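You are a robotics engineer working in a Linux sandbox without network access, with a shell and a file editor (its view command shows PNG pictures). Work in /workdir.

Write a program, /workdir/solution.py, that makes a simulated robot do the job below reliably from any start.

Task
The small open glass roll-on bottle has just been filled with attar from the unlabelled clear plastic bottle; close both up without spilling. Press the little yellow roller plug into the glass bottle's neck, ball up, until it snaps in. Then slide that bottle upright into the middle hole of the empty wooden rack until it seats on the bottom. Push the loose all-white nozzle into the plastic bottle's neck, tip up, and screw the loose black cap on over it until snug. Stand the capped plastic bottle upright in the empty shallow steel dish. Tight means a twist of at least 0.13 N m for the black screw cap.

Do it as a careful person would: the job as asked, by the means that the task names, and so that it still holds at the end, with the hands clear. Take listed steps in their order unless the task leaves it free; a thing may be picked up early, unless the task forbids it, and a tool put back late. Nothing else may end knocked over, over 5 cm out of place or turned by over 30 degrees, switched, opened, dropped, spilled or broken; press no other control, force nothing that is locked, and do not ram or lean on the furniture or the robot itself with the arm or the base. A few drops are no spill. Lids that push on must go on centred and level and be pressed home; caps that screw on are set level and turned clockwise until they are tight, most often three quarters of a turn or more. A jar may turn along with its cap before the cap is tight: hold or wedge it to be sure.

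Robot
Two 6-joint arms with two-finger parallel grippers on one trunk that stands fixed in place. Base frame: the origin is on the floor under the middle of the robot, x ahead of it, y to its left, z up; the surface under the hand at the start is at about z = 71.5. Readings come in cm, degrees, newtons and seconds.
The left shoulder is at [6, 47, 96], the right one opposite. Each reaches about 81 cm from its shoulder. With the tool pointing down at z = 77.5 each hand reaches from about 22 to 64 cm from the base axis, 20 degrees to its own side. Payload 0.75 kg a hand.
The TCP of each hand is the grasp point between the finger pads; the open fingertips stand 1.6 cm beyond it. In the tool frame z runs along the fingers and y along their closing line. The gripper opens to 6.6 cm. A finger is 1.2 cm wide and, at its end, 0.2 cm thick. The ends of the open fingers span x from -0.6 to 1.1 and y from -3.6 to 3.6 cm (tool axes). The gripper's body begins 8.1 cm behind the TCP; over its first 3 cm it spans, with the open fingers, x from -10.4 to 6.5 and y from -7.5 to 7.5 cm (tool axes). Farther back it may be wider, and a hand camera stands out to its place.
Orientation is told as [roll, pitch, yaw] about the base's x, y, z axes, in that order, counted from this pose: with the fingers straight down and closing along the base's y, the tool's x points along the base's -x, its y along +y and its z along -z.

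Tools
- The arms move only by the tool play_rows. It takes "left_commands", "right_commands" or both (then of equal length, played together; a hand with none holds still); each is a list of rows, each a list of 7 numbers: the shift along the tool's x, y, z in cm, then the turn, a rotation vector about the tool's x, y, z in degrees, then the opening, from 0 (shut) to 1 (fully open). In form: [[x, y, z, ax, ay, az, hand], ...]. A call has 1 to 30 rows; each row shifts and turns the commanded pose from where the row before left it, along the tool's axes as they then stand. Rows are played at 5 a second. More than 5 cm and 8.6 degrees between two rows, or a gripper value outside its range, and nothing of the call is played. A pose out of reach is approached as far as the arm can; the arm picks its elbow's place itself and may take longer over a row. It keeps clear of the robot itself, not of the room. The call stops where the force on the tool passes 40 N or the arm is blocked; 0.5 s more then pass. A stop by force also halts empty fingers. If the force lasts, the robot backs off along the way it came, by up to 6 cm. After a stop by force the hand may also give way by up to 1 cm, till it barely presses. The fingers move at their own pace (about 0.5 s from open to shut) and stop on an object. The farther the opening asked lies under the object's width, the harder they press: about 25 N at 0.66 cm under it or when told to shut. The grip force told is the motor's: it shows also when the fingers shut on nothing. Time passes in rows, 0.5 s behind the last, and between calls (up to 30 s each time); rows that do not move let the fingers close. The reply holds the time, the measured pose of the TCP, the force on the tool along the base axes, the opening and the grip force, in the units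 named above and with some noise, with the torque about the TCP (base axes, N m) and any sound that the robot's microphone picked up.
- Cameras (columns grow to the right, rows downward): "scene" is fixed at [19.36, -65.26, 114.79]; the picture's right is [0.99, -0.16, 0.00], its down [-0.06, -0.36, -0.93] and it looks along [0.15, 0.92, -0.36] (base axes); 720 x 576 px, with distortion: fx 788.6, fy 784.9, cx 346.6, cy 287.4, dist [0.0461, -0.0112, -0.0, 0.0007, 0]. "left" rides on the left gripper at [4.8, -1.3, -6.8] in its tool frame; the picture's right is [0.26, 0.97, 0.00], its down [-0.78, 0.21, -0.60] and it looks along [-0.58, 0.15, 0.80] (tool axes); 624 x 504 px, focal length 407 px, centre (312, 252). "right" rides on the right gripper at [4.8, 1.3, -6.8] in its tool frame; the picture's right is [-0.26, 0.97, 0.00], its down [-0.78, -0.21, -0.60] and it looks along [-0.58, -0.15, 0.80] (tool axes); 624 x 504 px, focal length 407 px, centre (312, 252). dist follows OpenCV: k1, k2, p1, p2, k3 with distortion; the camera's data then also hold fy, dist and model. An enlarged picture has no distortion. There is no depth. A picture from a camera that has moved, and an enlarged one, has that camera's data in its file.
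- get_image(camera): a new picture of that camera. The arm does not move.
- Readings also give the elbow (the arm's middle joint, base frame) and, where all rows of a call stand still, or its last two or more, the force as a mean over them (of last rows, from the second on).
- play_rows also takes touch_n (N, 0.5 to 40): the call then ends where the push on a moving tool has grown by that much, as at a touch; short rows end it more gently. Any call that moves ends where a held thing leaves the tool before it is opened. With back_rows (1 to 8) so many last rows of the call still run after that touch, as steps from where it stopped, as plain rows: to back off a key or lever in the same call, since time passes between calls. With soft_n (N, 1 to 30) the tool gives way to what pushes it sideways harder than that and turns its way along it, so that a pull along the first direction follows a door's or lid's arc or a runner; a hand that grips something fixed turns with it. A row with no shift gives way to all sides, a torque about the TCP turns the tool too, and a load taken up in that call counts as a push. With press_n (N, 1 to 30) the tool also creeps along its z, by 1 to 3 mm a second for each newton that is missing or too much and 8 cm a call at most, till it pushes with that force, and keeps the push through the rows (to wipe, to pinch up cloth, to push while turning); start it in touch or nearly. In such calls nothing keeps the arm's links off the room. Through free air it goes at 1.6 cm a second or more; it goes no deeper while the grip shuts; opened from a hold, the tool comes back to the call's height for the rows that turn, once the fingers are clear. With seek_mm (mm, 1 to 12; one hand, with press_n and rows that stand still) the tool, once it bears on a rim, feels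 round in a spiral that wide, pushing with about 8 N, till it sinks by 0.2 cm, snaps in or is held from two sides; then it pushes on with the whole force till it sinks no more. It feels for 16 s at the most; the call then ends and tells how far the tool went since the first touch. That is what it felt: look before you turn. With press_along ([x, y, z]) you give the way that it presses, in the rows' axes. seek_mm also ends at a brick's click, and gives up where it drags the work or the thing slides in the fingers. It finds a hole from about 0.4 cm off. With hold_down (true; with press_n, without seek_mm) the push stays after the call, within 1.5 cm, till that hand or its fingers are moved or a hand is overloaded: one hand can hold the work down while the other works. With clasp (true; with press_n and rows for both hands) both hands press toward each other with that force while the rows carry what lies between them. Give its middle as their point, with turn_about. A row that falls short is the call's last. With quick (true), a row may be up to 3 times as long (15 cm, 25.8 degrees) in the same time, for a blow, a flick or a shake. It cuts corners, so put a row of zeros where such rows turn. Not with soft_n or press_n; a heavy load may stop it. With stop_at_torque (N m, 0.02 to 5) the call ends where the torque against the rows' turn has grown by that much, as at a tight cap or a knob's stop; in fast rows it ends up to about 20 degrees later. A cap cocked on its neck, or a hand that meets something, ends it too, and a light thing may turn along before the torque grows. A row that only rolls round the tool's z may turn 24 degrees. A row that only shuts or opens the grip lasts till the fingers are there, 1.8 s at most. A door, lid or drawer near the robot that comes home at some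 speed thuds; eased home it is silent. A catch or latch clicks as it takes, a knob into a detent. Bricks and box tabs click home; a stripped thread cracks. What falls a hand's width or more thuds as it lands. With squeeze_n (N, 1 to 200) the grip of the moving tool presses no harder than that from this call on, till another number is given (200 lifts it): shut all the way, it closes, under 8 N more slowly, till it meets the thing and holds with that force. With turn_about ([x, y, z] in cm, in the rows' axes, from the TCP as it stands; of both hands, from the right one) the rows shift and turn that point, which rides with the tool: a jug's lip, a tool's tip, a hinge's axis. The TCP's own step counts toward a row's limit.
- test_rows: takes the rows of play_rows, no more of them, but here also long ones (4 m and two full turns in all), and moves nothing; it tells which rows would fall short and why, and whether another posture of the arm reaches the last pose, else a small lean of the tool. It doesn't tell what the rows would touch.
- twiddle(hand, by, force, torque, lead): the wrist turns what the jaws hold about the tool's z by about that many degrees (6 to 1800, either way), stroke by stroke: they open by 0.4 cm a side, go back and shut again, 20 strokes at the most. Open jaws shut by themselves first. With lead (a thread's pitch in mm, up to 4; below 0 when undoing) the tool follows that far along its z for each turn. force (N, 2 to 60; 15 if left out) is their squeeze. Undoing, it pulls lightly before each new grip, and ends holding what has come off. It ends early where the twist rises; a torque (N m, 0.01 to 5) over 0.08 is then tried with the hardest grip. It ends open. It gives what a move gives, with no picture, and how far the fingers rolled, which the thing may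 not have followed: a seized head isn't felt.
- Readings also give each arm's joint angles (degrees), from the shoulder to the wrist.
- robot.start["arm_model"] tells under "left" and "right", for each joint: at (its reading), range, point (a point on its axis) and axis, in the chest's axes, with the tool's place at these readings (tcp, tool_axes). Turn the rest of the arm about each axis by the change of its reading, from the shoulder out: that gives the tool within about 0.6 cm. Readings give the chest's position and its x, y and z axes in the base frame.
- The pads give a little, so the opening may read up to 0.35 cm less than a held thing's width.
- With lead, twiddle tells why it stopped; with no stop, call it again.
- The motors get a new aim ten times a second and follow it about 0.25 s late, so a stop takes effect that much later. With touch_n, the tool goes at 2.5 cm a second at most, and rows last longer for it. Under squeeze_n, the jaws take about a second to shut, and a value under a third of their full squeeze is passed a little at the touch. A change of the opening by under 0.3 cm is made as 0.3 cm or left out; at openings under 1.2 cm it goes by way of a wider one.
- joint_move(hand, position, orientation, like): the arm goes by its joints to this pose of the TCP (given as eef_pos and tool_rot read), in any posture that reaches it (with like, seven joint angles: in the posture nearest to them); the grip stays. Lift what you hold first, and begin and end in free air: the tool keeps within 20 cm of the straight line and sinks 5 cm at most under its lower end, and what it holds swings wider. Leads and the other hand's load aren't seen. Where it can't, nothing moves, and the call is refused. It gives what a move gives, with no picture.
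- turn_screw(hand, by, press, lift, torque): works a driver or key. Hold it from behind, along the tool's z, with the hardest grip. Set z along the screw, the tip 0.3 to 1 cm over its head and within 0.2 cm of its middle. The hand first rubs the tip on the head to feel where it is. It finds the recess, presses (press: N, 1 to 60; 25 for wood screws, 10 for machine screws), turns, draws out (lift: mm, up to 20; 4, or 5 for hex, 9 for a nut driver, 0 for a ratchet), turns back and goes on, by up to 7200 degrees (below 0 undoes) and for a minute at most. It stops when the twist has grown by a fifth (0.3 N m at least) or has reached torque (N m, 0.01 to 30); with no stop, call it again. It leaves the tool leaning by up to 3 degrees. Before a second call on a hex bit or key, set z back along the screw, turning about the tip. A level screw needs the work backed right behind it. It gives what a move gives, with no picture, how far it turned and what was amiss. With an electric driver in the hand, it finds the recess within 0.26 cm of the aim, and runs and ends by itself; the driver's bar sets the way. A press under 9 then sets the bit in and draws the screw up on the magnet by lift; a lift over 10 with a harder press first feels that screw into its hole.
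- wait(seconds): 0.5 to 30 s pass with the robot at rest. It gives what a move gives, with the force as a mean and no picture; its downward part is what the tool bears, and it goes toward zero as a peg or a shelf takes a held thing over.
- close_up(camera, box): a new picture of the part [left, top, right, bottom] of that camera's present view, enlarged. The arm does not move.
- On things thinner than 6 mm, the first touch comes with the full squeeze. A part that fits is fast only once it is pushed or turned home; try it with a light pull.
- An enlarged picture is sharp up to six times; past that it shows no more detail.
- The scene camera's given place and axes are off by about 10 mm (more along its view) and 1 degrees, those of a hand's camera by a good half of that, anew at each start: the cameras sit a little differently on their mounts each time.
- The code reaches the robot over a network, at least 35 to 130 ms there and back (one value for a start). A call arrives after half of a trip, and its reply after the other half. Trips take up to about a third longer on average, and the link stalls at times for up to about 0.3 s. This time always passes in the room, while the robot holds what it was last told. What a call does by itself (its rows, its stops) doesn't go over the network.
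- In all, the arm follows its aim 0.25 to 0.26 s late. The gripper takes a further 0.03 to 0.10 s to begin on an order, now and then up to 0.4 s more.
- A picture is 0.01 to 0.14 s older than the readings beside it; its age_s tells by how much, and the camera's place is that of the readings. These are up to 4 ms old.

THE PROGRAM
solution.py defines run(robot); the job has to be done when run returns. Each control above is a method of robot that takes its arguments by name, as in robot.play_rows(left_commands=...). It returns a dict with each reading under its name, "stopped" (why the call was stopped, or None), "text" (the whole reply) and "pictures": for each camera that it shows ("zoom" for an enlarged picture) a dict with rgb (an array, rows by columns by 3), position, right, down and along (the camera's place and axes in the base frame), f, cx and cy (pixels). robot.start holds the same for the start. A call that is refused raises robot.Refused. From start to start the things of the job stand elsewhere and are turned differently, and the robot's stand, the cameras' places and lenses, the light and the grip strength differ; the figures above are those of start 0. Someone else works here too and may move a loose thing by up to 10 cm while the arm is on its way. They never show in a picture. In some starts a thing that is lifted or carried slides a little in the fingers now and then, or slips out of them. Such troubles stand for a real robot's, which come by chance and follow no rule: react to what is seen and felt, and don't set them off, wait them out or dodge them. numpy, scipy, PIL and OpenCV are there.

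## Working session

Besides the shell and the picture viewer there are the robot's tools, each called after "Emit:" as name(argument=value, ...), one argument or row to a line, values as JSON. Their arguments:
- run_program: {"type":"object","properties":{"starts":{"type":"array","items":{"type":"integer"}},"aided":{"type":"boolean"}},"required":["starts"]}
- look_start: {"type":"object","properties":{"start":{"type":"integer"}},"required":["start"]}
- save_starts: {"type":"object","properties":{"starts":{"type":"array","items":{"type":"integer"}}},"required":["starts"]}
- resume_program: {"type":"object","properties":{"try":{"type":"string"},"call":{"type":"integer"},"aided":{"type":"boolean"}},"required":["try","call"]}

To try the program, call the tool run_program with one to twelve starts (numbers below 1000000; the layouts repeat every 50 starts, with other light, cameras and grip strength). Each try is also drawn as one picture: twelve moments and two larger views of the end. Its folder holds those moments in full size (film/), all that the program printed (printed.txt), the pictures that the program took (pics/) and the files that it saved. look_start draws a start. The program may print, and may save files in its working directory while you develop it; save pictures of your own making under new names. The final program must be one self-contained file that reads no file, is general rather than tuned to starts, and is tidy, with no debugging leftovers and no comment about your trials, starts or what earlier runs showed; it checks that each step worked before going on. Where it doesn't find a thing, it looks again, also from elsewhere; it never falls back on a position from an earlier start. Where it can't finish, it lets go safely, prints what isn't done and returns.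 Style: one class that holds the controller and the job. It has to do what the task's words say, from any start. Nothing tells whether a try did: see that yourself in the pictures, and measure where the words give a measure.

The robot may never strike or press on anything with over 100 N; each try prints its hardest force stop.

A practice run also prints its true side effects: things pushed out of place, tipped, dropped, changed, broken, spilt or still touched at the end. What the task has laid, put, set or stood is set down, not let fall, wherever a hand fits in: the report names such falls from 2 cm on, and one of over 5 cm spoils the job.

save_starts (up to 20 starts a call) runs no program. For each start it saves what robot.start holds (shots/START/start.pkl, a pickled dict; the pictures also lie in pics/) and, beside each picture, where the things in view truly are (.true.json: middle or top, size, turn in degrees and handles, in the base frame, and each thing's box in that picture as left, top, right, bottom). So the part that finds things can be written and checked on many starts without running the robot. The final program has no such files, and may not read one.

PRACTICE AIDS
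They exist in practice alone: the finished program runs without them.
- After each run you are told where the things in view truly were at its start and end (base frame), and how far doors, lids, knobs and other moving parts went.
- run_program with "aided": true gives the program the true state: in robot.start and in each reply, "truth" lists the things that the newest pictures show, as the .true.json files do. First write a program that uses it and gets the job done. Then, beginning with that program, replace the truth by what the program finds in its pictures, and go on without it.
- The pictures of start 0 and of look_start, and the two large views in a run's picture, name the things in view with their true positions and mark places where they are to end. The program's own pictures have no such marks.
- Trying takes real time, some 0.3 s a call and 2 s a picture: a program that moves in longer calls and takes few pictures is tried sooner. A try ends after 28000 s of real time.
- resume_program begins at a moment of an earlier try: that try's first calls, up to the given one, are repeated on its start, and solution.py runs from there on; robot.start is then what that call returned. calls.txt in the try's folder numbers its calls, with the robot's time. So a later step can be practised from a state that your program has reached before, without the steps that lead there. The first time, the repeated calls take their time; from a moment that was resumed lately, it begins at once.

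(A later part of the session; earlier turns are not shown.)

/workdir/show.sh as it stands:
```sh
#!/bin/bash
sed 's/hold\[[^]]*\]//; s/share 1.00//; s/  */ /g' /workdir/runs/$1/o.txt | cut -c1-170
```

```bash
cd /workdir; cat src/p5_*.py
```

```text
    # ------------------------------------------------------------ planning

    def gaps(self, points, ignore):
        """How far points are beside and above each pillar of the things, the robot's shelf and the table's back."""
        solid = np.vstack([pillars(thing) for thing in self.things if thing.foot is not None and thing not in ignore]
                          + [[SHELF[0] - 1e3, 0, SHELF[1], 1e3], [self.edge + BACK[0] + 1e3, 0, TABLE + BACK[1], 1e3]])
        aside = np.linalg.norm(points[:, None, :2] - solid[:, :2], axis=-1) - solid[:, 3]
        return aside, points[:, None, 2] - solid[:, 2]

    def thing_room(self, thing, foot):
        aside, above = self.gaps(foot[None], [thing])
        return np.maximum(aside - thing.profile[0][0], above).min()

    def hand_room(self, point, axes, opening, ignore):
        """The room round a hand whose fingertips are at this point."""
        finger = FINGER_BALLS + [0, opening / 2, 0, 0]
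        balls = np.vstack([finger, finger * [1, -1, 1, 1], BODY_BALLS])
        aside, above = np.maximum(self.gaps(point + (balls[:, :3] - TIP) @ axes.T, ignore), 0)
        return (np.hypot(aside, above) - balls[:, 3:]).min()

    def on_wood(self, arm, point, axes):
        """Whether the camera sees the table, not the floor, behind a point that is just below the fingertips."""
        ray = axes @ (TIP - arm.eye) - UP * 1.2
        return point[0] - ray[0] / ray[2] * (point[2] - TABLE) > self.edge + 0.5

    def stance(self, arm, thing, foot, ignore=(), lean=0.0, sway=0.0):
        """The tool's axes that hold a thing at a place with most room to spare, and to sway in; None if none do."""
        point, choices = foot + UP * thing.grip, []
        for turn in np.arange(-135, 136, 15) * DEG:
            axes = attitude(bearing(arm, point) + turn, lean)
            if np.linalg.norm(point + axes @ (WRIST - TIP) - arm.shoulder) < REACH:
                room = min(self.hand_room(point, rotation(UP * angle) @ axes, opening_for(thing), [thing, *ignore])
                           for angle in {-sway, 0.0, sway})
                cost = 0.3 * abs(turn) - min(room, 2.0) - 1.5 * self.on_wood(arm, point, axes)
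                choices += [(cost, axes)] * int(room > 0.3)
        for _, axes in sorted(choices, key=lambda choice: choice[0]):
            if at_ease(arm, posture(arm, point, axes, TIP), 11 * DEG):
                return axes
        return None

    def route(self, thing, start, goal, ignore=()):
        """The arm, and its axes at both ends, that can take a thing from place to place with the least lean."""
        for lean in np.array([0, 10, 15, 20, 25, 30, 35]) * DEG:
            for arm in sorted(self.arms, key=lambda arm: apart(arm.shoulder, goal)):
                last = self.stance(arm, thing, goal, ignore, lean)
                first = None if last is None else self.stance(arm, thing, start, ignore, lean)
                if first is not None and line(arm, posture(arm, start + UP * thing.grip, first, TIP),
                                              goal + UP * thing.grip, last, TIP, 5, 9 * DEG) is not None:
                    return arm, first, last
        return None

    def takes(self, arm, bottle, foot, part):
        """The tool's axes that put a part on a bottle at this place, with a good view of it; None if none do."""
        axes = self.stance(arm, part, foot + UP * part.seat, [bottle], sway=TWIST.max())
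        return axes if axes is not None and self.on_wood(arm, foot + UP * bottle.rim, axes) else None

    def can_steady(self, bottle, foot):
        """Whether the left hand can hold a bottle at this place from the side, with the right one over it."""
        body, back, axes = side_grip(foot)
        return apart(self.right.shoulder, foot) < REACH - 0.6 and apart(self.left.shoulder, foot) < REACH + 5 and all(
            self.hand_room(body + back * way, axes, FULL_OPENING, [bottle, self.nozzle, self.cap]) > 0.3
            for way in (-1, 3, 7))

    def free_places(self, thing):
        """Places with room round them and well within reach, the best first."""
        places = [over(place, 0) for place in PLAN[::5, ::5].reshape(-1, 2)
                  if max(SHELF[0] + 9, self.edge + 3) < place[0] < self.edge + 22 and abs(place[1]) < 25]
        rooms = [self.thing_room(thing, place) for place in places]
        costs = [apart(place, thing.foot) - 3 * min(room, 4) - 2 * min(place[0] - SHELF[0], 11)
                 for place, room in zip(places, rooms)]
        return [places[i] for i in np.argsort(costs) if rooms[i] > 1.5]

    def fits(self, arm, part, foot, axes, room=0.6):
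        """Whether the hand can hold a part at a place with these axes."""
        point = foot + UP * part.grip
        return (np.linalg.norm(point + axes @ (WRIST - TIP) - arm.shoulder) < REACH
                and self.hand_room(point, axes, opening_for(part), [part]) > room
                and at_ease(arm, posture(arm, point, axes, TIP), 11 * DEG))

    def turning_places(self, arm, part):
        """Places, each with a yaw, where the hand can lean from side to side with a part; the roomy ones first."""
        for room, place in itertools.product((2.5, 0.8), self.free_places(part)):
            for yaw in bearing(arm, place) + np.array([90, -90]) * DEG:
                if all(self.fits(arm, part, place, attitude(yaw, lean), room) for lean in LEANS):
                    yield place, yaw

    def turning(self, part):
        """How to take a fallen part across its axis and lean the hand over so that the part's top comes up: the arm,
        its axes, the place and yaw at which to do it, and the last lean. None if there is no way."""
        sites = {arm.name: list(itertools.islice(self.turning_places(arm, part), 30)) for arm in self.arms}
        headings = [heading(part.axis)] if part.axis[2] > -0.95 else np.arange(0, 360, 15) * DEG
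        for loss in np.array([0, 12, 40, 60, 80]) * DEG:
            grips = ((0, LEANS[0] + loss, LEANS[1]), (np.pi, LEANS[1] - loss, LEANS[0]))
            for arm, along, (flip, lean, last) in itertools.product(self.arms, headings, grips):
                first = attitude(along + flip, lean)
                if self.fits(arm, part, part.foot, first):
                    joints = posture(arm, over(part.foot, 2), first, TIP)
                    for place, yaw in sites[arm.name]:
                        if line(arm, joints, over(place, 2), attitude(yaw, lean), TIP, 5, 9 * DEG) is not None:
                            return arm, first, place, yaw, last if loss < 20 * DEG else lean
        return None

    # ------------------------------------------------------------ handling

    def approach(self, arm, point, axes, tip):
        """Come down the last bit to a pose, beginning squarely over it."""
        self.move(arm, point + UP * 0.9, axes, tip, pace=1.5)
        self.settle(arm, point + UP * 0.8, axes, tip, 0.1, 0.3, tries=4)
        self.move(arm, point + UP * 0.15, axes, tip, pace=0.5)
        self.settle(arm, point, axes, tip, 0.09, 0.08, relax=True)
        if np.linalg.norm(self.pose(arm, tip)[0] - point) > 0.4:
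            raise Trouble(f"the {arm.name} hand doesn't get into position")

    def pick(self, arm, thing, axes, tip=TIP):
        """Look at a thing from above and from near by, and grip it where it stands."""
        if axes is None:
            raise Trouble(f"there is no room for the hand at the {thing.name}")
        watch = upright(thing) and self.on_wood(arm, over(thing.foot, top_of(thing)), axes)
        if upright(thing) and not watch:
            self.inspect(arm, thing)
        self.park(self.other(arm))
        height = max(CRUISE, top_of(thing) + 5)
        self.travel(arm, over(thing.foot - axes[:, 2] * (height - top_of(thing)) * watch, height), axes, tip)
        self.grip(arm, opening_for(thing))
        if watch:
            self.measure(arm, thing, 1.2)
        self.move(arm, over(thing.foot, top_of(thing) + 1.2), axes, tip, pace=2)
        if watch:
            self.measure(arm, thing, 0.3)
        self.approach(arm, thing.foot + UP * thing.grip, axes, tip)
        if watch and abs(lean_of(axes)) < 5 * DEG:
            self.spot(arm, thing, 0.2)
            self.settle(arm, thing.foot + UP * thing.grip, axes, tip, 0.13, 0.08, relax=True)
        arm.origin = thing.foot, axes
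        self.take(arm, thing)

    def take(self, arm, thing):
        """Shut the jaws on a thing, and note where it lies in them."""
        if thing is self.nozzle and upright(thing):  # The fingertips rest on its flange, or it would swing.
            self.grip(arm, 1.3)
            self.play(arm, [self.aim(arm, thing.foot + UP * thing.rim, TIP, 0.2)] * 3)
            self.ease(arm)
        self.grip(arm, 0.0)
        self.rest()
        tcp, axes = self.pose(arm, np.zeros(3))
        arm.load, arm.hold = thing, axes.T @ (thing.foot - tcp) * [1, 0, 1]
        if not self.holds(arm) or apart(self.pose(arm)[0], thing.foot) > 0.8:
            self.release(arm)
            raise Trouble(f"the {thing.name} wasn't gripped properly")

    def let_go(self, arm):
        """Stop pressing and open the jaws."""
        self.ease(arm)
        self.grip(arm, opening_for(arm.load))
        arm.load = None

    def release(self, arm):
        thing, (foot, axes) = arm.load, self.pose(arm, arm.hold)
        self.let_go(arm)
        self.move(arm, foot + UP * (height_of(thing) - thing.grip + 1.5), axes, arm.hold, pace=1)

    def holds(self, arm):
        return arm.load is not None and abs(self.width(arm) - arm.load.width) < 0.3

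    def check_hold(self, arm):
        if arm.load is not None and not self.holds(arm):
            raise Trouble(f"the {arm.load.name} slipped from the fingers")

    def headroom(self, arm, foot, axes):
        """The least height at which the load and the hand are clear of everything at a place."""
        thing = arm.load
        for height in np.arange(LOW, CRUISE - 1.5, 0.5):
            if self.thing_room(thing, over(foot, height)) > 1 and self.hand_room(
                    over(foot, height) + axes @ (TIP - arm.hold), axes, thing.width, [thing]) > 0.8:
                return height
        return CRUISE - 1.5

    def haul(self, arm, goal, axes, above=LOW):
        """Take the load to a height over a goal: low as far as the way is free, then no higher than it needs."""
        path = line(arm, arm.joints, over(goal, arm.load.foot[2] - TABLE), axes, arm.hold, 1.0)
        poses = [tool_pose(arm, joints, arm.hold) for joints in ([] if path is None else path)]
        needs = np.array([self.headroom(arm, *pose) for pose in poses] or [CRUISE - 1.5])
        free = np.argmax(needs > LOW) - 2
        if free > 2:
            self.travel(arm, over(poses[free][0], LOW), poses[free][1], arm.hold, LOW)
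        self.travel(arm, over(goal, above), axes, arm.hold, max(above, *needs))
        self.check_hold(arm)

    def lower(self, arm, foot, axes):
        """Lower the load step by step till it stands. Returns how far above the place it has come to rest."""
        if arm.load.foot[2] > foot[2] + LOW + 0.6:
            self.move(arm, foot + UP * LOW, axes, arm.hold, pace=0.8)
        stalls, left = 0, arm.load.foot[2] - foot[2]
        while stalls < 2 and left > 0.1 and self.holds(arm):
            self.play(arm, [self.aim(arm, foot + UP * left, arm.hold, min(left + 0.2, 0.45) + 0.35 * stalls)] * 2)
            stalls = stalls + 1 if arm.load.foot[2] - foot[2] > left - 0.12 else 0
            left = arm.load.foot[2] - foot[2]
        return left

    def set_down(self, arm, foot, axes, leeway=np.inf):
        thing = arm.load
        if self.lower(arm, foot, axes) > leeway:
            raise Trouble(f"the {thing.name} doesn't come down")
        self.release(arm)
        thing.foot[2] = foot[2]

    def bring(self, thing, suits):
        """Unless its own place suits, stand a thing at one that does, and that still would a little aside."""
        if suits(thing.foot):
            return
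        for goal in self.free_places(thing):
            if all(suits(goal + [x, y, 0]) for x, y in ((0, 0), (0.5, 0.5), (0.5, -0.5), (-0.7, 0))):
                route = self.route(thing, thing.foot, goal)
                if route is not None:
                    arm, first, last = route
                    self.pick(arm, thing, first)
                    self.haul(arm, goal, last)
                    self.set_down(arm, goal, last)
                    return
        raise Trouble(f"the {thing.name} can't be brought to a place that suits")

    def stand_up(self, part):
        """Stand a part that has fallen over upright again, by a quarter turn at a time."""
        for _ in range(7):
            if upright(part):
                return
            way = self.turning(part)
            if way is None:
                self.make_room(part)
                continue
            arm, first, place, yaw, lean = way
            axes, last = attitude(yaw, lean_of(first)), attitude(yaw, lean)
            self.pick(arm, part, first)
            self.haul(arm, place, axes, LOW + 0.5)
            middle = arm.hold + axes.T @ lying(part, part.axis)[1]
            tilt = np.arccos(part.axis[2]) - abs(lean - lean_of(first))
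            self.move(arm, self.pose(arm, middle)[0], last, middle)
            arm.hold = middle - last.T @ lying(part, np.array([np.sin(tilt), 0, np.cos(tilt)]))[1]
            arm.origin = place, last
            self.rest()
            self.set_down(arm, place, last)
            self.grip(arm, FULL_OPENING)
            self.tell_pose([self.overlook(arm, place, yaw / DEG - turn * np.sign(yaw - bearing(arm, place)), 0, 23)
                            for turn in (0, 90, 180)], part)
        raise Trouble(f"the {part.name} can't be stood up")

    def make_room(self, part):
        """Move the bottles away from a part that the hand can't get at."""
        for bottle in (self.glass, self.plastic):
            if bottle in self.loose:
                self.bring(bottle, lambda foot: apart(foot, part.foot) > 9)

    def fetch(self, thing, stand):
        """Take a bottle to just over the rack or the dish. Returns the arm and its axes."""
        goal = stand.foot + UP * stand.floor
        self.bring(thing, lambda foot: self.route(thing, foot, goal, [stand]) is not None)
        route = self.route(thing, thing.foot, goal, [stand])
        if route is None:
            raise Trouble(f"the {stand.name} is out of reach")
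        arm, first, last = route
        self.inspect(arm, stand)
        self.pick(arm, thing, first)
        self.haul(arm, stand.foot, last, height_of(stand) + LOW)
        return arm, last

    def enter(self, arm, bottle, axes, depth):
        """Bring the load beside a bottle's mouth, look at that from near by, and get the load into it by this depth."""
        part, level = arm.load, height_of(bottle)
        for _ in range(4):
            self.haul(arm, bottle.foot - (1.0 + part.profile[0][0]) * axes[:, 0], axes, level + LOW)
            self.measure(arm, bottle, 0.9)
            self.move(arm, over(bottle.foot, level + 0.9), axes, arm.hold, pace=1)
            sunk = self.twist_in(arm, over(bottle.foot, bottle.rim), depth, TWIST)
            if not self.holds(arm) or CAUGHT < sunk < depth:
                self.regrip(arm, bottle, 0.0, [bottle.rim - 0.75, bottle.rim])
                sunk = TABLE + bottle.rim - part.foot[2]
            if sunk >= depth:
                return
            if part is self.cap:
                self.roll(arm, 40 * DEG)  # Its thread may have caught, and would lift the bottle.
        raise Trouble(f"the {part.name} doesn't go into place on the {bottle.name}")

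    def twist_in(self, arm, mouth, depth, turns):
        """Rest the load on a mouth and twist it to and fro, farther and farther to the sides while it doesn't sink
        in by this depth. Each aim makes up for the misses so far. Returns how far the load has sunk."""
        sunk, lead = -0.05, np.zeros(3)
        for count in range(-2, 7):
            if not self.holds(arm) or sunk >= depth:
                break
            searching = sunk < CAUGHT
            place = mouth + (0.08 + 0.02 * count) * CIRCLE[6 * count % len(CIRCLE)] * (count > 1 and searching)
            if count < 0:
                self.play(arm, [self.aim(arm, place - UP * 0.3 * count, arm.hold, 0)] * 2)
                continue
            self.play(arm, [self.aim(arm, place + lead - UP * sunk, arm.hold, 0.4, turn=turn) for turn in turns])
            sunk = max(sunk, mouth[2] - arm.load.foot[2])
            lead[:2] = np.clip(lead + 0.6 * (place - arm.load.foot), -0.3, 0.3)[:2] * searching
        return sunk

    def press_in(self, arm, part, bottle):
        """Take a push-fit part, set it into a bottle's neck and press harder and harder till it snaps in."""
        axes = self.takes(arm, bottle, bottle.foot, part)
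        if axes is None:
            raise Trouble(f"there is no room for the hand over the {bottle.name}")
        self.pick(arm, part, self.stance(arm, part, part.foot))
        snaps = self.snaps
        self.enter(arm, bottle, axes, CAUGHT + 0.05)
        for _ in range(4):
            for force in (4, 8, 11, 14, 17, 20):
                left = arm.load.foot[2] - TABLE - part.seat
                if self.snaps > snaps or not self.holds(arm) or force > 8 and left > 0.45:
                    break
                if left < -0.6:
                    raise Trouble(f"the {part.name} has missed the neck")
                command = self.aim(arm, np.r_[bottle.foot[:2], arm.load.foot[2]], arm.hold, 0.2, force)
                self.play(arm, [(arm.command + command) / 2, command, command])
            if self.snaps > snaps:
                self.join(bottle, part)
                self.release(arm)
                return
            self.regrip(arm, bottle, 0.0, [part.seat + 0.1])
        self.release(arm)
        raise Trouble(f"the {part.name} didn't snap in")

    def join(self, bottle, part):
        crown(bottle, part)
        self.things.remove(part)
        self.loose.remove(part)

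    def regrip(self, arm, bottle, angle, levels=()):
        """Let go of a part on its bottle, so that it rights itself, and take it again with the wrist turned.
        Given levels at which it may stand, look for it in between."""
        thing = arm.load
        self.let_go(arm)
        if levels:
            outward = wrap(bearing(arm, thing.foot) - yaw_of(self.pose(arm)[1])) if thing is self.cap else 0.0
            self.roll(arm, outward)  # The cap shows best with the table behind it.
            self.measure(arm, thing, 0.8, levels)
            bottle.foot, angle = over(thing.foot, 0), angle - outward
        self.roll(arm, angle)
        self.settle(arm, thing.foot + UP * thing.grip, attitude(yaw_of(self.pose(arm)[1])), SPINDLE, 0.08, 0.2)
        self.take(arm, thing)

    def swing(self, axes):
        """Turn the left hand between upright and sideways, by its joints, somewhere in the open."""
        for place in ((28, 32), (28, 42), (30, 22), (24, 28)):
            if self.anchor(self.left, posture(self.left, over(place, 22), axes, PADS)):
                return
        raise Trouble("the left hand can't be turned over")

    def steady(self, bottle):
        """Hold a bottle's body from the side with the left hand."""
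        arm, (body, back, axes) = self.left, side_grip(bottle.foot)
        self.grip(arm, FULL_OPENING)
        self.swing(axes)
        self.move(arm, body + 9 * back + 4 * UP, axes, PADS, pace=2)
        self.move(arm, body + 6 * back + 0.3 * UP, axes, PADS, pace=1)
        self.move(arm, body, axes, PADS, pace=1)
        self.settle(arm, body, axes, PADS, 0.15, 0.2)
        self.grip(arm, 0.0, squeeze=20)
        self.rest(1)
        if abs(self.width(arm) - 2 * bottle.profile[0][0]) > 0.7:
            raise Trouble(f"the {bottle.name} wasn't gripped properly")

    def stand_off(self):
        """Open the left hand, draw it back from the bottle and turn it upright again."""
        arm, (point, axes) = self.left, self.pose(self.left, PADS)
        self.grip(arm, FULL_OPENING)
        self.move(arm, point + 7 * side_grip(point)[1] + 0.5 * UP, axes, PADS, pace=1)
        self.move(arm, over([29, 28], 22), axes, PADS, pace=2)
        self.swing(attitude(0))
```

```bash
cd /workdir; cat src/p6_*.py; cat build.sh; cat dev/harness.py; cat dev/x_a.py
```

```text
    # ------------------------------------------------------------ the job

    def ready(self, part):
        """The arm that is nearest to a small part, once the part stands where that arm can take it upright."""
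        self.stand_up(part)
        arm = min(self.arms, key=lambda arm: apart(arm.shoulder, part.foot))
        if self.stance(arm, part, part.foot) is None:
            self.make_room(part)
        self.bring(part, lambda foot: self.stance(arm, part, foot) is not None)
        return arm

    def plug_glass(self):
        arm = self.ready(self.plug)
        self.bring(self.glass, lambda foot: self.takes(arm, self.glass, foot, self.plug) is not None)
        self.press_in(arm, self.plug, self.glass)

    def rack_glass(self):
        rack, glass, arm = self.rack, self.glass, self.left
        if apart(glass.foot, rack.foot) > 0.8:
            arm, axes = self.fetch(glass, rack)
            if self.twist_in(arm, holes(rack)[2], 0.6, TWIST / 3) < 0.6 or not self.holds(arm):
                raise Trouble("the glass bottle doesn't go into the rack")
            self.set_down(arm, rack.foot + UP * rack.floor, axes)
        glass.foot[2] = TABLE + rack.floor
        self.inspect(arm, glass)
        self.inspect(arm, rack)
        if apart(glass.foot, rack.foot) > 0.8:
            raise Trouble("the glass bottle isn't seated in the rack")
        self.loose = [thing for thing in self.loose if thing not in (glass, rack)]

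    def fit_nozzle(self):
        arm, bottle = self.ready(self.nozzle), self.plastic
        self.bring(bottle, lambda foot: self.can_steady(bottle, foot)
                   and self.takes(arm, bottle, foot, self.nozzle) is not None)
        self.press_in(arm, self.nozzle, bottle)

    def screw_cap(self):
        """Set the cap on and run it down with one hand, pressing so that the table holds the bottle."""
        cap, bottle = self.cap, self.plastic
        if cap not in self.loose:
            return
        arm = self.ready(cap)
        self.bring(bottle, lambda foot: self.can_steady(bottle, foot) and apart(arm.shoulder, foot) < REACH)
        self.pick(arm, cap, self.stance(arm, cap, cap.foot), SPINDLE)
        self.enter(arm, bottle, attitude(bearing(arm, bottle.foot) + 125 * DEG), 0.6)
        self.join(bottle, cap)
        for stroke, force in enumerate((3, 5)):
            if stroke:
                self.regrip(arm, bottle, 280 * DEG, [cap.seat + 0.15])
            for _ in range(4):
                place = np.r_[bottle.foot[:2], arm.load.foot[2]]
                self.roll(arm, -70 * DEG, self.aim(arm, place, arm.hold, 0.25, force))
        self.release(arm)
        bottle.foot = over(cap.foot, 0)

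    def tighten_cap(self):
        """Hold the bottle with the left hand while the right one turns the cap tight."""
        arm, bottle = self.right, self.plastic
        self.bring(bottle, lambda foot: self.can_steady(bottle, foot))
        self.pick(arm, bottle, attitude(135 * DEG), SPINDLE)
        self.steady(bottle)
        twists = [0.0]
        while np.mean(twists[-2:]) < TIGHT:
            if len(twists) > 160:
                raise Trouble("the cap doesn't get tight")
            if len(twists) % 13 == 0:
                self.regrip(arm, bottle, 135 * DEG - yaw_of(self.pose(arm)[1]))
            self.roll(arm, -3 * DEG)
            twists.append(self.twist(arm))
        self.ease(arm)
        self.stand_off()
        self.release(arm)
        bottle.foot[2] = TABLE

    def dish_plastic(self):
        dish, bottle, arm = self.dish, self.plastic, self.right
        if apart(bottle.foot, dish.foot) > 1.5:
            arm, axes = self.fetch(bottle, dish)
            self.set_down(arm, dish.foot + UP * dish.floor, axes, 0.9)
        bottle.foot[2] = TABLE + dish.floor
        self.inspect(arm, bottle)
        self.inspect(arm, dish)
        if apart(bottle.foot, dish.foot) > 1.5:
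            raise Trouble("the plastic bottle doesn't stand in the dish")

    def clear_hands(self):
        """Put back what a hand still carries, and bring both hands upright and up from the table."""
        if lean_of(self.pose(self.left)[1]) > 60 * DEG:
            self.stand_off()
        for arm in self.arms:
            if arm.load in self.loose and self.width(arm) > 0.2:
                self.haul(arm, *arm.origin)
                self.set_down(arm, *arm.origin)
            elif arm.load is not None:
                self.release(arm)
            self.rise(arm, CRUISE)

    def attempt(self, step, afresh):
        """Do a step; after a trouble, look at everything anew and try again. Returns the trouble that remains."""
        trouble = None
        for _ in range(5):
            try:
                if afresh or trouble:
                    self.clear_hands()
                    self.survey()
                step()
                return None
            except (Trouble, self.robot.Refused) as error:
                trouble = error
                print(f"Trouble: {trouble}.")
        return trouble

    def work(self):
        steps = [(self.plug_glass, "pressing the roller plug in"), (self.rack_glass, "racking the glass bottle"),
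                 (self.fit_nozzle, "pressing the nozzle in"), (self.screw_cap, "screwing the cap on"),
                 (self.tighten_cap, "tightening the cap"), (self.dish_plastic, "standing the bottle in the dish")]
        for number, (step, _) in enumerate(steps):
            if self.attempt(step, afresh=number == 0):
                print("Not done:", ", ".join(text for _, text in steps[number:]) + ".")
                break
        for action in (self.clear_hands, lambda: self.park(self.right), lambda: self.park(self.left)):
            try:
                action()
            except (Trouble, self.robot.Refused) as error:
                print(f"The hands may not be clear: {error}.")


def run(robot):
    AttarJob(robot).work()
#!/bin/bash
# ./build.sh [experiment]  -> src/job.py (final), solution.py (final or final+harness)
cd /workdir; cat src/p[0-9]_*.py > src/job.py
if [ -n "$1" ]; then cat src/job.py dev/harness.py dev/$1.py > solution.py; else cp src/job.py solution.py; fi
python3 -m py_compile solution.py

# ======== development harness (not part of the final file)
import pickle, traceback, time as _time
from PIL import Image
np.set_printoptions(precision=2, suppress=True, linewidth=200)
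NM={'plug':'roller plug','glass':'roll-on bottle','rack':'bottle rack','nozzle':'white nozzle','plastic':'plain plastic bottle','cap':'black screw cap','dish':'steel drip dish'}
class Recorder:
    def __init__(s, robot):
        s._r=robot; s.Refused=robot.Refused; s.start=robot.start; s.log=[]; s.T={t['name']:t for t in robot.start.get('truth',[])}; s.out=open('o.txt','w'); s.t=0; s.states={}
    def __getattr__(s, name):
        def call(**kw):
            try: r=getattr(s._r,name)(**kw)
            except s.Refused as e:
                s.log.append((name,kw,None)); s.p('REFUSED',name,e); raise
            for t in r.get('truth',[]): s.T[t['name']]=t
            s.t=r.get('time',s.t)
            s.log.append((name,kw,{**r,'pictures':{c:{k:v for k,v in p.items() if k!='rgb'} for c,p in r['pictures'].items()}}))
            L=[l for l in r['text'].split('\n') if l and not l.startswith(('stops so','left_','right_','time','chest','truth','left joints','right joints'))]
            if 'time' in r and (L or r['stopped']): s.p('   TEXT',r['stopped'],' / '.join(L)[:160] if not r['stopped'] else '')
            return r
        return call
    def p(s,*a): print('#%d t%.0f'%(len(s.log),s.t),*a,file=s.out,flush=True)
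    def c(s,n): return np.array(s.T[NM[n.split()[0]]]['centre'])
    def tr(s,n):
        t=s.T.get(NM[n.split()[0]]);return '' if t is None else '%s%s/%d'%(n[:4],t['centre'],t['tilt'])
    def save(s): pickle.dump(dict(start=s.start,log=s.log,states=s.states),open('log.pkl','wb'))
def instrument(R,job):
    """log what the job does"""
    G=globals();fit0=G['fit_rings'];cal0=G['calibrate'];S={'in':0}
    def cal(arms,views,things):
        m=cal0(arms,views,things);R.p('calibrate %.2f'%m,[sum(len(v.sightings) for v in views if v.arm is a) for a in arms],'max sigma',[round(float(np.abs(a.errors/ERRORS).max()),1) for a in arms]);return m
    G['calibrate']=cal;m0=job.spot
    def spot(arm,thing,reach,levels=(),fitter=fit0):
        def fit(view,thing,foot,reach):
            G['fit_rings']=fit0
            f,q,sh=fitter(view,thing,foot,reach)
            R.p('   measure'+('' if fitter is fit0 else '3d'),thing.name,f,'moved',(f-foot) if fitter is fit0 else job.pose(arm)[1].T@(f-foot),'fit %.2f share %.2f'%(q,sh),R.tr(thing.name));im=(view.rgb*(.7+.3*view.clear[...,None])).astype(np.uint8)
            for pts,_ in ring_outline(view,thing.rings,f):
                for u in pixels(view,pts): cv2.circle(im,tuple((np.clip(u,-999,999)*16).astype(int)),30,(255,0,0),-1,cv2.LINE_AA,4)
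            cv2.putText(im,'%d %s %.2f'%(len(R.log),thing.name[:7],q),(5,30),0,1,(0,255,0),2);Image.fromarray(im).save('v%03d.jpg'%len(R.log))
            return f,q,sh
        G['fit_rings']=fit
        try: return m0(arm,thing,reach,levels)
        finally: G['fit_rings']=fit0
    job.spot=spot
    def show(a):
        if isinstance(a,SimpleNamespace): return a.name
        if isinstance(a,np.ndarray) and a.shape==(3,3): return 'yaw%.0f/lean%.0f'%(yaw_of(a)/DEG,np.arccos(-a[2,2])/DEG)
        if isinstance(a,(list,tuple)): return '['+' '.join(show(x) for x in a)+']'
        return '%.2f'%a if isinstance(a,float) else str(a)
    def state(arm):
        tip=TIP if arm.load is None else arm.hold;p,A=job.pose(arm,tip)
        return '%s %s w%.2f F%s'%(p,'' if arm.load is None else 'hold%s %s'%(arm.hold,R.tr(arm.load.name)),job.width(arm),job.reply[arm.name+'_wrist_force'])+' Mz%.2f'%job.twist(arm)
    def wrapm(name,before,after):
        f=getattr(job,name,None)
        if f is None: return
        def g(*a,**k):
            if before:
                R.p(name,*[show(x) for x in a])
                if not a: R.states[len(R.log)]=(name,pickle.dumps({k:v for k,v in vars(job).items() if k not in('robot','reply','shifts') and not callable(v)}))
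            S['in']+=name.startswith(('measure','check_hold'))
            try: r=f(*a,**k)
            except Trouble as e:
                if not a: R.p('TROUBLE',name,e,short_tb())
                raise
            finally: S['in']-=name.startswith(('measure','check_hold'))
            if after and (name!='play' or S.get('play')): R.p('  /'+name,'' if r is None else show(r),state(a[0]))
            return r
        setattr(job,name,g)
    for n in BEFORE+AFTER: wrapm(n,n in BEFORE,n in AFTER)
    play0=job.play
    def play(arm,commands,**k):
        import sys;r=play0(arm,commands,**k)
        if sys._getframe(1).f_code.co_name not in('move','nudge','grip'): R.p('    play',sys._getframe(1).f_code.co_name,state(arm))
        return r
    job.play=play
    read0=job.read;W={}
    def read(reply):
        read0(reply)
        for n in NM:
            t=R.T.get(NM[n])
            if t is None: continue
            c=np.array(t['centre']);held=[a for a in job.arms if a.load is not None and a.load.name.split()[0]==n]
            if held:
                a=held[0];tcp,A=job.pose(a,np.zeros(3));h=A.T@(c-tcp);dz=t['foot_top_z'][0]-a.load.foot[2]
                if n in W and W[n][0] and abs(dz-W[n][2])>.19 and job.holds(a): R.p('!!SLID',n,'%.2f'%(dz-W[n][2]),state(a))
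                W[n]=(1,c,dz,t['tilt'])
            else:
                if n in W and not W[n][0] and (np.linalg.norm(c-W[n][1])>1.5 or abs(t['tilt']-W[n][3])>15) and all(a.load is None or a.load.name[:2]+n[:2] not in('glpl','plno','plca') for a in job.arms): R.p('!!MOVED',n,W[n][1],R.tr(n),*[job.pose(a)[0] for a in job.arms])
                W[n]=(0,c,0,t['tilt'])
    job.read=read
    pr0=job.place_rack
    def pr(views,*a):
        f=job.rack.foot.copy();pr0(views,*a);R.p('   rack',job.rack.foot-f,[len(v.sightings) for v in views],R.tr('rack'))
    job.place_rack=pr
    tp0=job.tell_pose
    def tp(views,part):
        tp0(views,part);R.p('pose',part.name,part.foot,'tilt %.0f head %.0f'%(np.arccos(part.axis[2])/DEG,heading(part.axis)/DEG),R.tr(part.name))
    job.tell_pose=tp
    st0=job.take_stock
    def stock(views,things):
        r=st0(views,things);R.p('stock',*['%s %s'%(t.name[:4],None if t.foot is None else (t.foot[:2]-R.c(t.name)[:2] if R.tr(t.name) else t.foot[:2])) for t in things]);return r
    job.take_stock=stock
BEFORE=['survey','plug_glass','rack_glass','fit_nozzle','screw_cap','tighten_cap','dish_plastic','pick','enter','haul','set_down','steady','regrip','clear_hands','stand_up','make_room']
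AFTER=['settle','take','pick_','release','haul_',]
def restore(R,job,run,call):
    D=pickle.load(open('/workdir/runs/%s/log.pkl'%run,'rb'));vars(job).update(pickle.loads(D['states'][call][1]));R.log=D['log'][:call];R.states={k:v for k,v in D['states'].items() if k<call}
    for n,kw,r in R.log:
        for t in (r or {}).get('truth',[]): R.T[t['name']]=t

def resumed(robot,run,step):
    R=Recorder(robot);job=AttarJob.__new__(AttarJob);job.robot=R;job.reply=robot.start
    D=pickle.load(open('/workdir/runs/%s/log.pkl'%run,'rb'));call=[k for k,(n,b) in sorted(D['states'].items()) if n==step][0];R.start=D['start'];restore(R,job,run,call);instrument(R,job);return R,job
def mark(R,job,name): R.states[len(R.log)]=(name,pickle.dumps({k:v for k,v in vars(job).items() if k not in('robot','reply','shifts') and not callable(v)}))
def short_tb(): return ' < '.join('%s:%d'%(f.name,f.lineno) for f in traceback.extract_tb(__import__('sys').exc_info()[2])[::-1] if f.name!='g')
def reshape(job):
    """resumed states hold the shapes of their time: take the present ones for loose parts"""
    for t in job.things:
        if t.profile==SHAPES[t.name]['profile']: vars(t).update(SHAPES[t.name])
def go(robot,run,step,steps):
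    R,job=resumed(robot,run,step);reshape(job);upgrade(job)
    try:
        for s in steps: getattr(job,s)() if isinstance(s,str) else s(R,job)
        mark(R,job,'end')
    except Exception as e: R.p('FAIL',repr(e),short_tb());print(e)
    finally: R.save()
def upgrade(job):
    if not hasattr(job,'loose'): job.loose=list(job.things);job.edge=job.rack.foot[0]-30
    job.snaps=getattr(job,'snaps',0);job.shifts=itertools.cycle([(-2,-3),(1,3),(0,0)])
    for t in job.things+[job.plug,job.nozzle,job.cap]: t.axis=getattr(t,'axis',UP);t.looks=SHAPES[t.name].get('looks',[])
    for a in job.arms: a.origin=getattr(a,'origin',None)
def work_from(robot,run,call,first=0,last=6):
    """resume at a stored state and go on as work() would, from this step"""
    R=Recorder(robot);job=AttarJob.__new__(AttarJob);job.robot=R;job.reply=robot.start
    R.start=pickle.load(open('/workdir/runs/%s/log.pkl'%run,'rb'))['start'];restore(R,job,run,call);instrument(R,job);reshape(job);upgrade(job)
    if all(a.origin is None for a in job.arms): job.left.origin=(job.plug.foot,attitude(0))
    try:
        for n,s in list(enumerate(['plug_glass','rack_glass','fit_nozzle','screw_cap','tighten_cap','dish_plastic']))[first:last]:
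            if job.attempt(getattr(job,s),afresh=n==first): break
        mark(R,job,'end');R.p('END',*[R.tr(n) for n in NM])
    except Exception as e: R.p('FAIL',repr(e),short_tb());print(repr(e))
    finally: R.save()
def run(robot):
    R=Recorder(robot);job=AttarJob(R);instrument(R,job)
    try: job.work();mark(R,job,'end');R.p('END',*[R.tr(n) for n in NM])
    except Exception as e: R.p('FAIL',repr(e),short_tb());print(repr(e))
    finally: R.save()
```

```bash
cd /workdir; ./show.sh 056_start371 | awk -F'[# ]' '$2>=255 && $2<=300' | cut -c1-220; echo; ./show.sh 056_start387 | awk -F'[# ]' '$2>=375 && $2<=412' | cut -c1-220; for d in runs/056_*; do tail -1 $d/o.txt | cut -c1-330; done
```

```text
#255 t306 play twist_in [29.88 -2.2 81.51] nozz[29.8, -1.9, 82.6]/1 w0.54 F[1.5, -4.4, 5.3] Mz0.03
#256 t307 play twist_in [29.93 -2.25 81.22] nozz[29.8, -1.9, 82.3]/1 w0.54 F[2.4, -4.3, 5.8] Mz0.03
#257 t310 play twist_in [29.86 -2.06 80.33] nozz[29.8, -1.7, 81.4]/2 w0.54 F[-1.8, 3.7, 3.7] Mz-0.06
#258 t313 play twist_in [29.92 -2.13 79.75] nozz[29.8, -1.8, 80.8]/2 w0.54 F[-3.6, 7.9, 2.2] Mz0.02
#259 t314 play press_in [29.87 -2.09 79.7 ] nozz[29.8, -1.8, 80.8]/2 w0.54 F[-10.1, 20.3, 10.0] Mz0.00
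#260 t316 TEXT None heard: snap
#260 t316 play press_in [29.89 -2.02 79.6 ] nozz[29.8, -1.8, 80.7]/1 w0.54 F[4.1, -8.9, 19.3] Mz0.04
#261 t316 play ease [29.86 -2. 79.6 ] nozz[29.8, -1.7, 80.7]/1 w0.54 F[6.2, -14.0, -0.5] Mz0.01
#263 t320 /release [29.9 -2.01 82.97] w2.54 F[-1.8, 2.2, -8.0] Mz0.03
#263 t320 screw_cap
#263 t320 stand_up cap
#263 t320 pick right cap yaw68/lean0 [0. 0. 1.68]
#271 t331 measure cap [ 33.04 -11.46 71.5 ] moved [-0.01 -0. 0. ] fit 0.68 cap[33.0, -11.0, 72.8]/0
#274 t334 measure cap [ 33.03 -11.43 71.5 ] moved [-0.01 0.03 0. ] fit 0.71 cap[33.0, -11.0, 72.8]/0
#275 t336 /settle [ 32.88 -11.75 73.48] w4.43 F[3.1, 5.8, 4.9] Mz0.02
#285 t344 play settle [ 32.84 -11.93 72.59] w4.43 F[7.8, 9.6, -2.3] Mz0.04
#288 t347 play settle [ 32.87 -11.83 72.47] w4.43 F[7.5, 10.0, -2.2] Mz0.05
#290 t348 play settle [ 32.61 -12.02 72.41] w4.43 F[8.0, 10.9, -3.1] Mz-0.00
#291 t349 play settle [ 32.56 -12.18 72.36] w4.43 F[6.2, 11.0, -2.6] Mz0.02
#291 t349 /settle [ 32.56 -12.18 72.36] w4.43 F[6.2, 11.0, -2.6] Mz0.02
#291 t349 TROUBLE screw_cap the right hand doesn't get into position approach:1044 < pick:1062 < screw_cap:1348
#291 t349 clear_hands
#292 t352 survey

#375 t470 measure dish [49.84 -5.71 71.5 ] moved [0.02 0.02 0. ] fit 0.51 dish[49.5, -6.0, 72.4]/0
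#375 t470 pick right plastic bottle yaw63/lean15
#380 t475 measure plastic bottle [31.07 1.18 71.5 ] moved [ 0.01 -0.03 0. ] fit 0.78 plas[30.8, 1.0, 76.1]/0
#383 t478 measure plastic bottle [31.05 1.16 71.5 ] moved [-0.02 -0.03 0. ] fit 0.77 plas[30.8, 1.0, 76.1]/0
#388 t482 /settle [31.02 1.22 81.35] w4.39 F[-3.9, -6.2, 2.1] Mz-0.03
#394 t487 play settle [31.01 1.18 80.56] w4.39 F[2.8, 6.9, -1.7] Mz0.03
#394 t487 /settle [31.01 1.18 80.56] w4.39 F[2.8, 6.9, -1.7] Mz0.03
#396 t489 /take [30.95 1.21 71.5 ] plas[30.7, 1.0, 76.1]/0 w2.48 F[-0.6, 1.3, 0.7] Mz0.07
#396 t489 haul right [49.84 -5.71 71.5 ] yaw43/lean15 2.90
#398 t492 !!SLID plastic -0.88 [40.82 -2.49 72.8 ] plas[40.5, -2.7, 76.5]/0 w2.48 F[-13.2, -14.5, 0.8] Mz-0.03
#400 t495 !!SLID plastic -0.41 [49.79 -5.78 74.73] plas[49.5, -6.1, 78.0]/0 w2.45 F[-18.6, -15.8, -0.3] Mz-0.06
#401 t496 set_down right [49.84 -5.71 71.9 ] yaw43/lean15 0.90
#403 t498 play lower [49.9 -5.59 73.25] plas[49.6, -5.9, 76.5]/0 w2.45 F[-3.0, -2.2, 7.5] Mz-0.04
#404 t499 play lower [49.92 -5.58 73.24] plas[49.6, -5.9, 76.5]/0 w2.45 F[-7.3, -7.4, 8.0] Mz-0.04
#404 t499 TROUBLE dish_plastic the plastic bottle doesn't come down set_down:1135 < dish_plastic:1383
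#404 t499 clear_hands
#404 t499 haul right [31.05 1.16 71.5 ] yaw63/lean15
#408 t506 set_down right [31.05 1.16 71.5 ] yaw63/lean15
#409 t507 play lower [30.98 1.14 72.78] plas[30.7, 1.0, 76.1]/1 w2.45 F[-6.6, -11.9, 3.0] Mz-0.01
#410 t508 play lower [30.98 1.15 72.78] plas[30.7, 1.0, 76.1]/0 w2.45 F[-6.0, -11.3, 5.6] Mz-0.01
#411 t508 play lower [31. 1.2 72.77] plas[30.7, 1.0, 76.1]/0 w2.45 F[-5.9, -12.7, 8.5] Mz-0.02
#412 t510 play ease [30.96 1.22 72.78] plas[30.7, 1.1, 76.1]/1 w2.45 F[-0.1, -1.9, -2.0] Mz0.05
#424 t531 END plug[47.7, 6.2, 78.9]/0 glas[47.7, 6.2, 75.6]/0 rack[47.9, 6.0, 73.0]/0 nozz[43.5, -19.7, 81.1]/0 plas[43.5, -19.7, 76.5]/0 cap[43.5, -19.7, 81.2]/0 dish[43.6, -19.6, 72.4]/0
#554 t689 END plug[48.0, 11.2, 78.9]/0 glas[48.0, 11.2, 75.6]/0 rack[48.0, 11.0, 73.0]/0 nozz[44.3, -6.1, 81.1]/0 plas[44.3, -6.1, 76.5]/0 cap[44.3, -6.1, 81.2]/0 dish[44.5, -6.0, 72.4]/0
#445 t550 END plug[48.0, 11.2, 78.9]/0 glas[48.0, 11.2, 75.6]/0 rack[47.9, 11.2, 73.0]/0 nozz[44.5, -6.0, 81.1]/0 plas[44.5, -6.0, 76.5]/0 cap[44.5, -6.0, 81.2]/0 dish[44.5, -6.0, 72.4]/0
#428 t533 END plug[47.9, 16.0, 78.9]/0 glas[47.9, 16.0, 75.6]/0 rack[48.0, 16.0, 73.0]/0 nozz[44.5, -1.0, 81.1]/0 plas[44.5, -1.0, 76.5]/0 cap[44.5, -1.0, 81.2]/0 dish[44.5, -1.0, 72.4]/0
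#425 t510 END plug[47.9, 16.2, 78.9]/0 glas[47.9, 16.2, 75.6]/0 rack[48.0, 16.1, 73.0]/0 nozz[44.5, -1.0, 81.1]/0 plas[44.5, -1.0, 76.5]/0 cap[44.5, -1.0, 81.2]/0 dish[44.5, -1.0, 72.4]/0
#422 t511 END plug[52.9, 11.1, 78.9]/0 glas[52.9, 11.1, 75.6]/0 rack[53.0, 11.0, 73.0]/0 nozz[49.2, -6.4, 81.1]/0 plas[49.2, -6.4, 76.5]/0 cap[49.2, -6.4, 81.2]/0 dish[49.1, -6.2, 72.4]/0
#423 t512 END plug[47.8, 11.0, 78.9]/0 glas[47.8, 11.0, 75.6]/0 rack[47.9, 11.0, 73.0]/0 nozz[43.4, -11.2, 81.1]/0 plas[43.4, -11.2, 76.5]/0 cap[43.4, -11.2, 81.2]/0 dish[43.8, -10.7, 72.4]/0
#424 t502 END plug[48.0, 16.1, 78.9]/0 glas[48.0, 16.1, 75.6]/0 rack[48.0, 16.0, 73.0]/0 nozz[43.5, -4.8, 81.1]/0 plas[43.5, -4.8, 76.5]/0 cap[43.5, -4.8, 81.2]/0 dish[43.5, -4.8, 72.4]/0
#430 t506 END plug[52.8, 16.1, 78.9]/0 glas[52.8, 16.1, 75.6]/0 rack[53.0, 16.0, 73.0]/0 nozz[49.3, -1.0, 81.1]/0 plas[49.3, -1.0, 76.5]/0 cap[49.3, -1.0, 81.2]/0 dish[49.5, -1.0, 72.4]/0
#567 t697 END plug[48.0, 16.1, 78.9]/0 glas[48.0, 16.1, 75.6]/0 rack[47.9, 16.0, 73.0]/0 nozz[44.4, -0.9, 81.1]/0 plas[44.4, -0.9, 76.5]/0 cap[44.4, -0.9, 81.2]/0 dish[44.5, -1.0, 72.4]/0
#436 t550 END plug[47.9, 11.3, 78.9]/0 glas[47.9, 11.3, 75.6]/0 rack[47.9, 11.1, 73.0]/0 nozz[44.1, -16.8, 81.1]/0 plas[44.1, -16.8, 76.5]/0 cap[44.1, -16.8, 81.2]/0 dish[43.9, -16.7, 72.4]/0
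#563 t685 END plug[53.1, 11.1, 78.9]/0 glas[53.1, 11.1, 75.6]/0 rack[53.0, 11.0, 73.0]/0 nozz[49.3, -6.1, 81.1]/0 plas[49.3, -6.1, 76.5]/0 cap[49.3, -6.1, 81.2]/0 dish[49.3, -5.9, 72.4]/0
```

```bash
cd /workdir; cat dev/t24.py; python3 dev/t24.py 056_start371 272 292 right cap plastic | cut -c1-250
```

```text
import pickle,sys,numpy as np
run,a,b,arm=sys.argv[1],int(sys.argv[2]),int(sys.argv[3]),sys.argv[4];names=sys.argv[5:]
D=pickle.load(open('/workdir/runs/%s/log.pkl'%run,'rb'))
for i in range(a,b):
    n,kw,r=D['log'][i]
    if r and arm+'_eef_pos' in r:
        T=[t for k in names for t in r.get('truth',[]) if k in t['name']]
        rows=kw.get(arm+'_commands')
        print(i+1,n[:4],len(rows or []),'op%.2f'%(rows[-1][6]*6.6) if rows else '',r[arm+'_eef_pos'],r[arm+'_wrist_force'],r[arm+'_grip_width'],r[arm+'_gripper_force'],*['%s%s/%s'%(t['name'][:4],t['centre'],t['tilt']) for t in T])
273 wait 0  [32.68, -10.58, 77.03] [4.4, 3.0, 5.0] 4.43 0.1 blac[33.0, -11.0, 72.8]/0 gold[50.0, 50.2, 73.0]/0 gold[51.0, 53.1, 73.0]/0 gold[52.5, 51.0, 73.0]/0 stee[52.5, 51.0, 72.3]/0 plai[29.7, -1.7, 76.1]/0
275 play 2 op4.44 [32.8, -10.76, 75.24] [3.1, 5.8, 4.9] 4.43 0.0 blac[33.0, -11.0, 72.8]/0 gold[50.0, 50.2, 73.0]/0 gold[51.0, 53.1, 73.0]/0 gold[52.5, 51.0, 73.0]/0 stee[52.5, 51.0, 72.3]/0 plai[29.7, -1.7, 76.1]/0
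276 play 2 op4.44 [32.77, -10.9, 74.3] [-3.9, -4.0, 5.5] 4.43 0.0 blac[33.0, -11.0, 72.8]/0 gold[50.0, 50.2, 73.0]/0 gold[51.0, 53.1, 73.0]/0 gold[52.5, 51.0, 73.0]/0 stee[52.5, 51.0, 72.3]/0 plai[29.7, -1.7, 76.1]/0
277 play 1 op4.44 [32.86, -10.68, 74.31] [-0.4, 0.8, 2.9] 4.43 0.1 blac[33.0, -11.0, 72.8]/0 gold[50.0, 50.2, 73.0]/0 gold[51.0, 53.1, 73.0]/0 gold[52.5, 51.0, 73.0]/0 stee[52.5, 51.0, 72.3]/0 plai[29.7, -1.7, 76.1]/0
278 play 1 op4.44 [32.97, -10.74, 74.5] [8.9, 13.7, -8.7] 4.43 0.0 blac[33.0, -11.0, 72.8]/0 gold[50.0, 50.2, 73.0]/0 gold[51.0, 53.1, 73.0]/0 gold[52.5, 51.0, 73.0]/0 stee[52.5, 51.0, 72.3]/0 plai[29.7, -1.7, 76.1]/0
279 play 1 op4.44 [32.72, -10.91, 74.32] [-1.2, -1.5, 2.6] 4.43 0.0 blac[33.0, -11.0, 72.8]/0 gold[50.0, 50.2, 73.0]/0 gold[51.0, 53.1, 73.0]/0 gold[52.5, 51.0, 73.0]/0 stee[52.5, 51.0, 72.3]/0 plai[29.7, -1.7, 76.1]/0
280 play 1 op4.44 [32.76, -10.85, 74.31] [-2.3, -2.7, 3.6] 4.43 0.1 blac[33.0, -11.0, 72.8]/0 gold[50.0, 50.2, 73.0]/0 gold[51.0, 53.1, 73.0]/0 gold[52.5, 51.0, 73.0]/0 stee[52.5, 51.0, 72.3]/0 plai[29.7, -1.7, 76.1]/0
281 play 1 op4.44 [32.96, -10.76, 74.49] [8.4, 10.8, -8.0] 4.43 0.1 blac[33.0, -11.0, 72.8]/0 gold[50.0, 50.2, 73.0]/0 gold[51.0, 53.1, 73.0]/0 gold[52.5, 51.0, 73.0]/0 stee[52.5, 51.0, 72.3]/0 plai[29.7, -1.7, 76.1]/0
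282 play 1 op4.44 [32.97, -10.72, 74.52] [3.2, 3.6, 4.3] 4.43 0.1 blac[33.0, -11.0, 72.8]/0 gold[50.0, 50.2, 73.0]/0 gold[51.0, 53.1, 73.0]/0 gold[52.5, 51.0, 73.0]/0 stee[52.5, 51.0, 72.3]/0 plai[29.7, -1.7, 76.1]/0
283 play 1 op4.44 [32.74, -10.85, 74.19] [-1.6, -0.7, 3.1] 4.43 0.0 blac[33.0, -11.0, 72.8]/0 gold[50.0, 50.2, 73.0]/0 gold[51.0, 53.1, 73.0]/0 gold[52.5, 51.0, 73.0]/0 stee[52.5, 51.0, 72.3]/0 plai[29.7, -1.7, 76.1]/0
284 play 1 op4.44 [32.82, -10.86, 74.39] [6.8, 8.7, -8.2] 4.43 0.0 blac[33.0, -11.0, 72.8]/0 gold[50.0, 50.2, 73.0]/0 gold[51.0, 53.1, 73.0]/0 gold[52.5, 51.0, 73.0]/0 stee[52.5, 51.0, 72.3]/0 plai[29.7, -1.7, 76.1]/0
285 play 1 op4.44 [32.77, -10.96, 74.36] [7.8, 9.6, -2.3] 4.43 0.0 blac[33.0, -11.0, 72.8]/0 gold[50.0, 50.2, 73.0]/0 gold[51.0, 53.1, 73.0]/0 gold[52.5, 51.0, 73.0]/0 stee[52.5, 51.0, 72.3]/0 plai[29.7, -1.7, 76.1]/0
286 play 1 op4.44 [32.67, -10.93, 74.33] [4.9, 5.4, -2.7] 4.43 0.1 blac[33.0, -11.0, 72.8]/0 gold[50.0, 50.2, 73.0]/0 gold[51.0, 53.1, 73.0]/0 gold[52.5, 51.0, 73.0]/0 stee[52.5, 51.0, 72.3]/0 plai[29.7, -1.7, 76.1]/0
287 play 1 op4.44 [32.85, -10.79, 74.31] [7.6, 10.5, -3.0] 4.43 0.1 blac[33.0, -11.0, 72.8]/0 gold[50.0, 50.2, 73.0]/0 gold[51.0, 53.1, 73.0]/0 gold[52.5, 51.0, 73.0]/0 stee[52.5, 51.0, 72.3]/0 plai[29.7, -1.7, 76.1]/0
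288 play 1 op4.44 [32.8, -10.89, 74.25] [7.5, 10.0, -2.2] 4.43 0.1 blac[33.0, -11.0, 72.8]/0 gold[50.0, 50.2, 73.0]/0 gold[51.0, 53.1, 73.0]/0 gold[52.5, 51.0, 73.0]/0 stee[52.5, 51.0, 72.3]/0 plai[29.7, -1.7, 76.1]/0
289 play 1 op4.44 [32.76, -10.81, 74.37] [6.0, 9.6, -9.2] 4.43 0.1 blac[33.0, -11.0, 72.8]/0 gold[50.0, 50.2, 73.0]/0 gold[51.0, 53.1, 73.0]/0 gold[52.5, 51.0, 73.0]/0 stee[52.5, 51.0, 72.3]/0 plai[29.7, -1.7, 76.1]/0
290 play 1 op4.44 [32.56, -11.08, 74.19] [8.0, 10.9, -3.1] 4.43 0.0 blac[33.0, -11.0, 72.8]/0 gold[50.0, 50.2, 73.0]/0 gold[51.0, 53.1, 73.0]/0 gold[52.5, 51.0, 73.0]/0 stee[52.5, 51.0, 72.3]/0 plai[29.7, -1.7, 76.1]/0
291 play 1 op4.44 [32.51, -11.23, 74.13] [6.2, 11.0, -2.6] 4.43 0.0 blac[33.0, -11.0, 72.8]/0 gold[50.0, 50.2, 73.0]/0 gold[51.0, 53.1, 73.0]/0 gold[52.5, 51.0, 73.0]/0 stee[52.5, 51.0, 72.3]/0 plai[29.7, -1.7, 76.1]/0
292 play 10 op4.44 [32.28, -11.55, 86.12] [-1.7, -2.4, -9.6] 4.43 0.0 blac[33.0, -11.0, 72.8]/0 gold[50.0, 50.2, 73.0]/0 gold[51.0, 53.1, 73.0]/0 gold[52.5, 51.0, 73.0]/0 stee[52.5, 51.0, 72.3]/0 gold[55.0, 50.2, 73.0]/0 plai[29.7, -1.7, 76.1]/0
```

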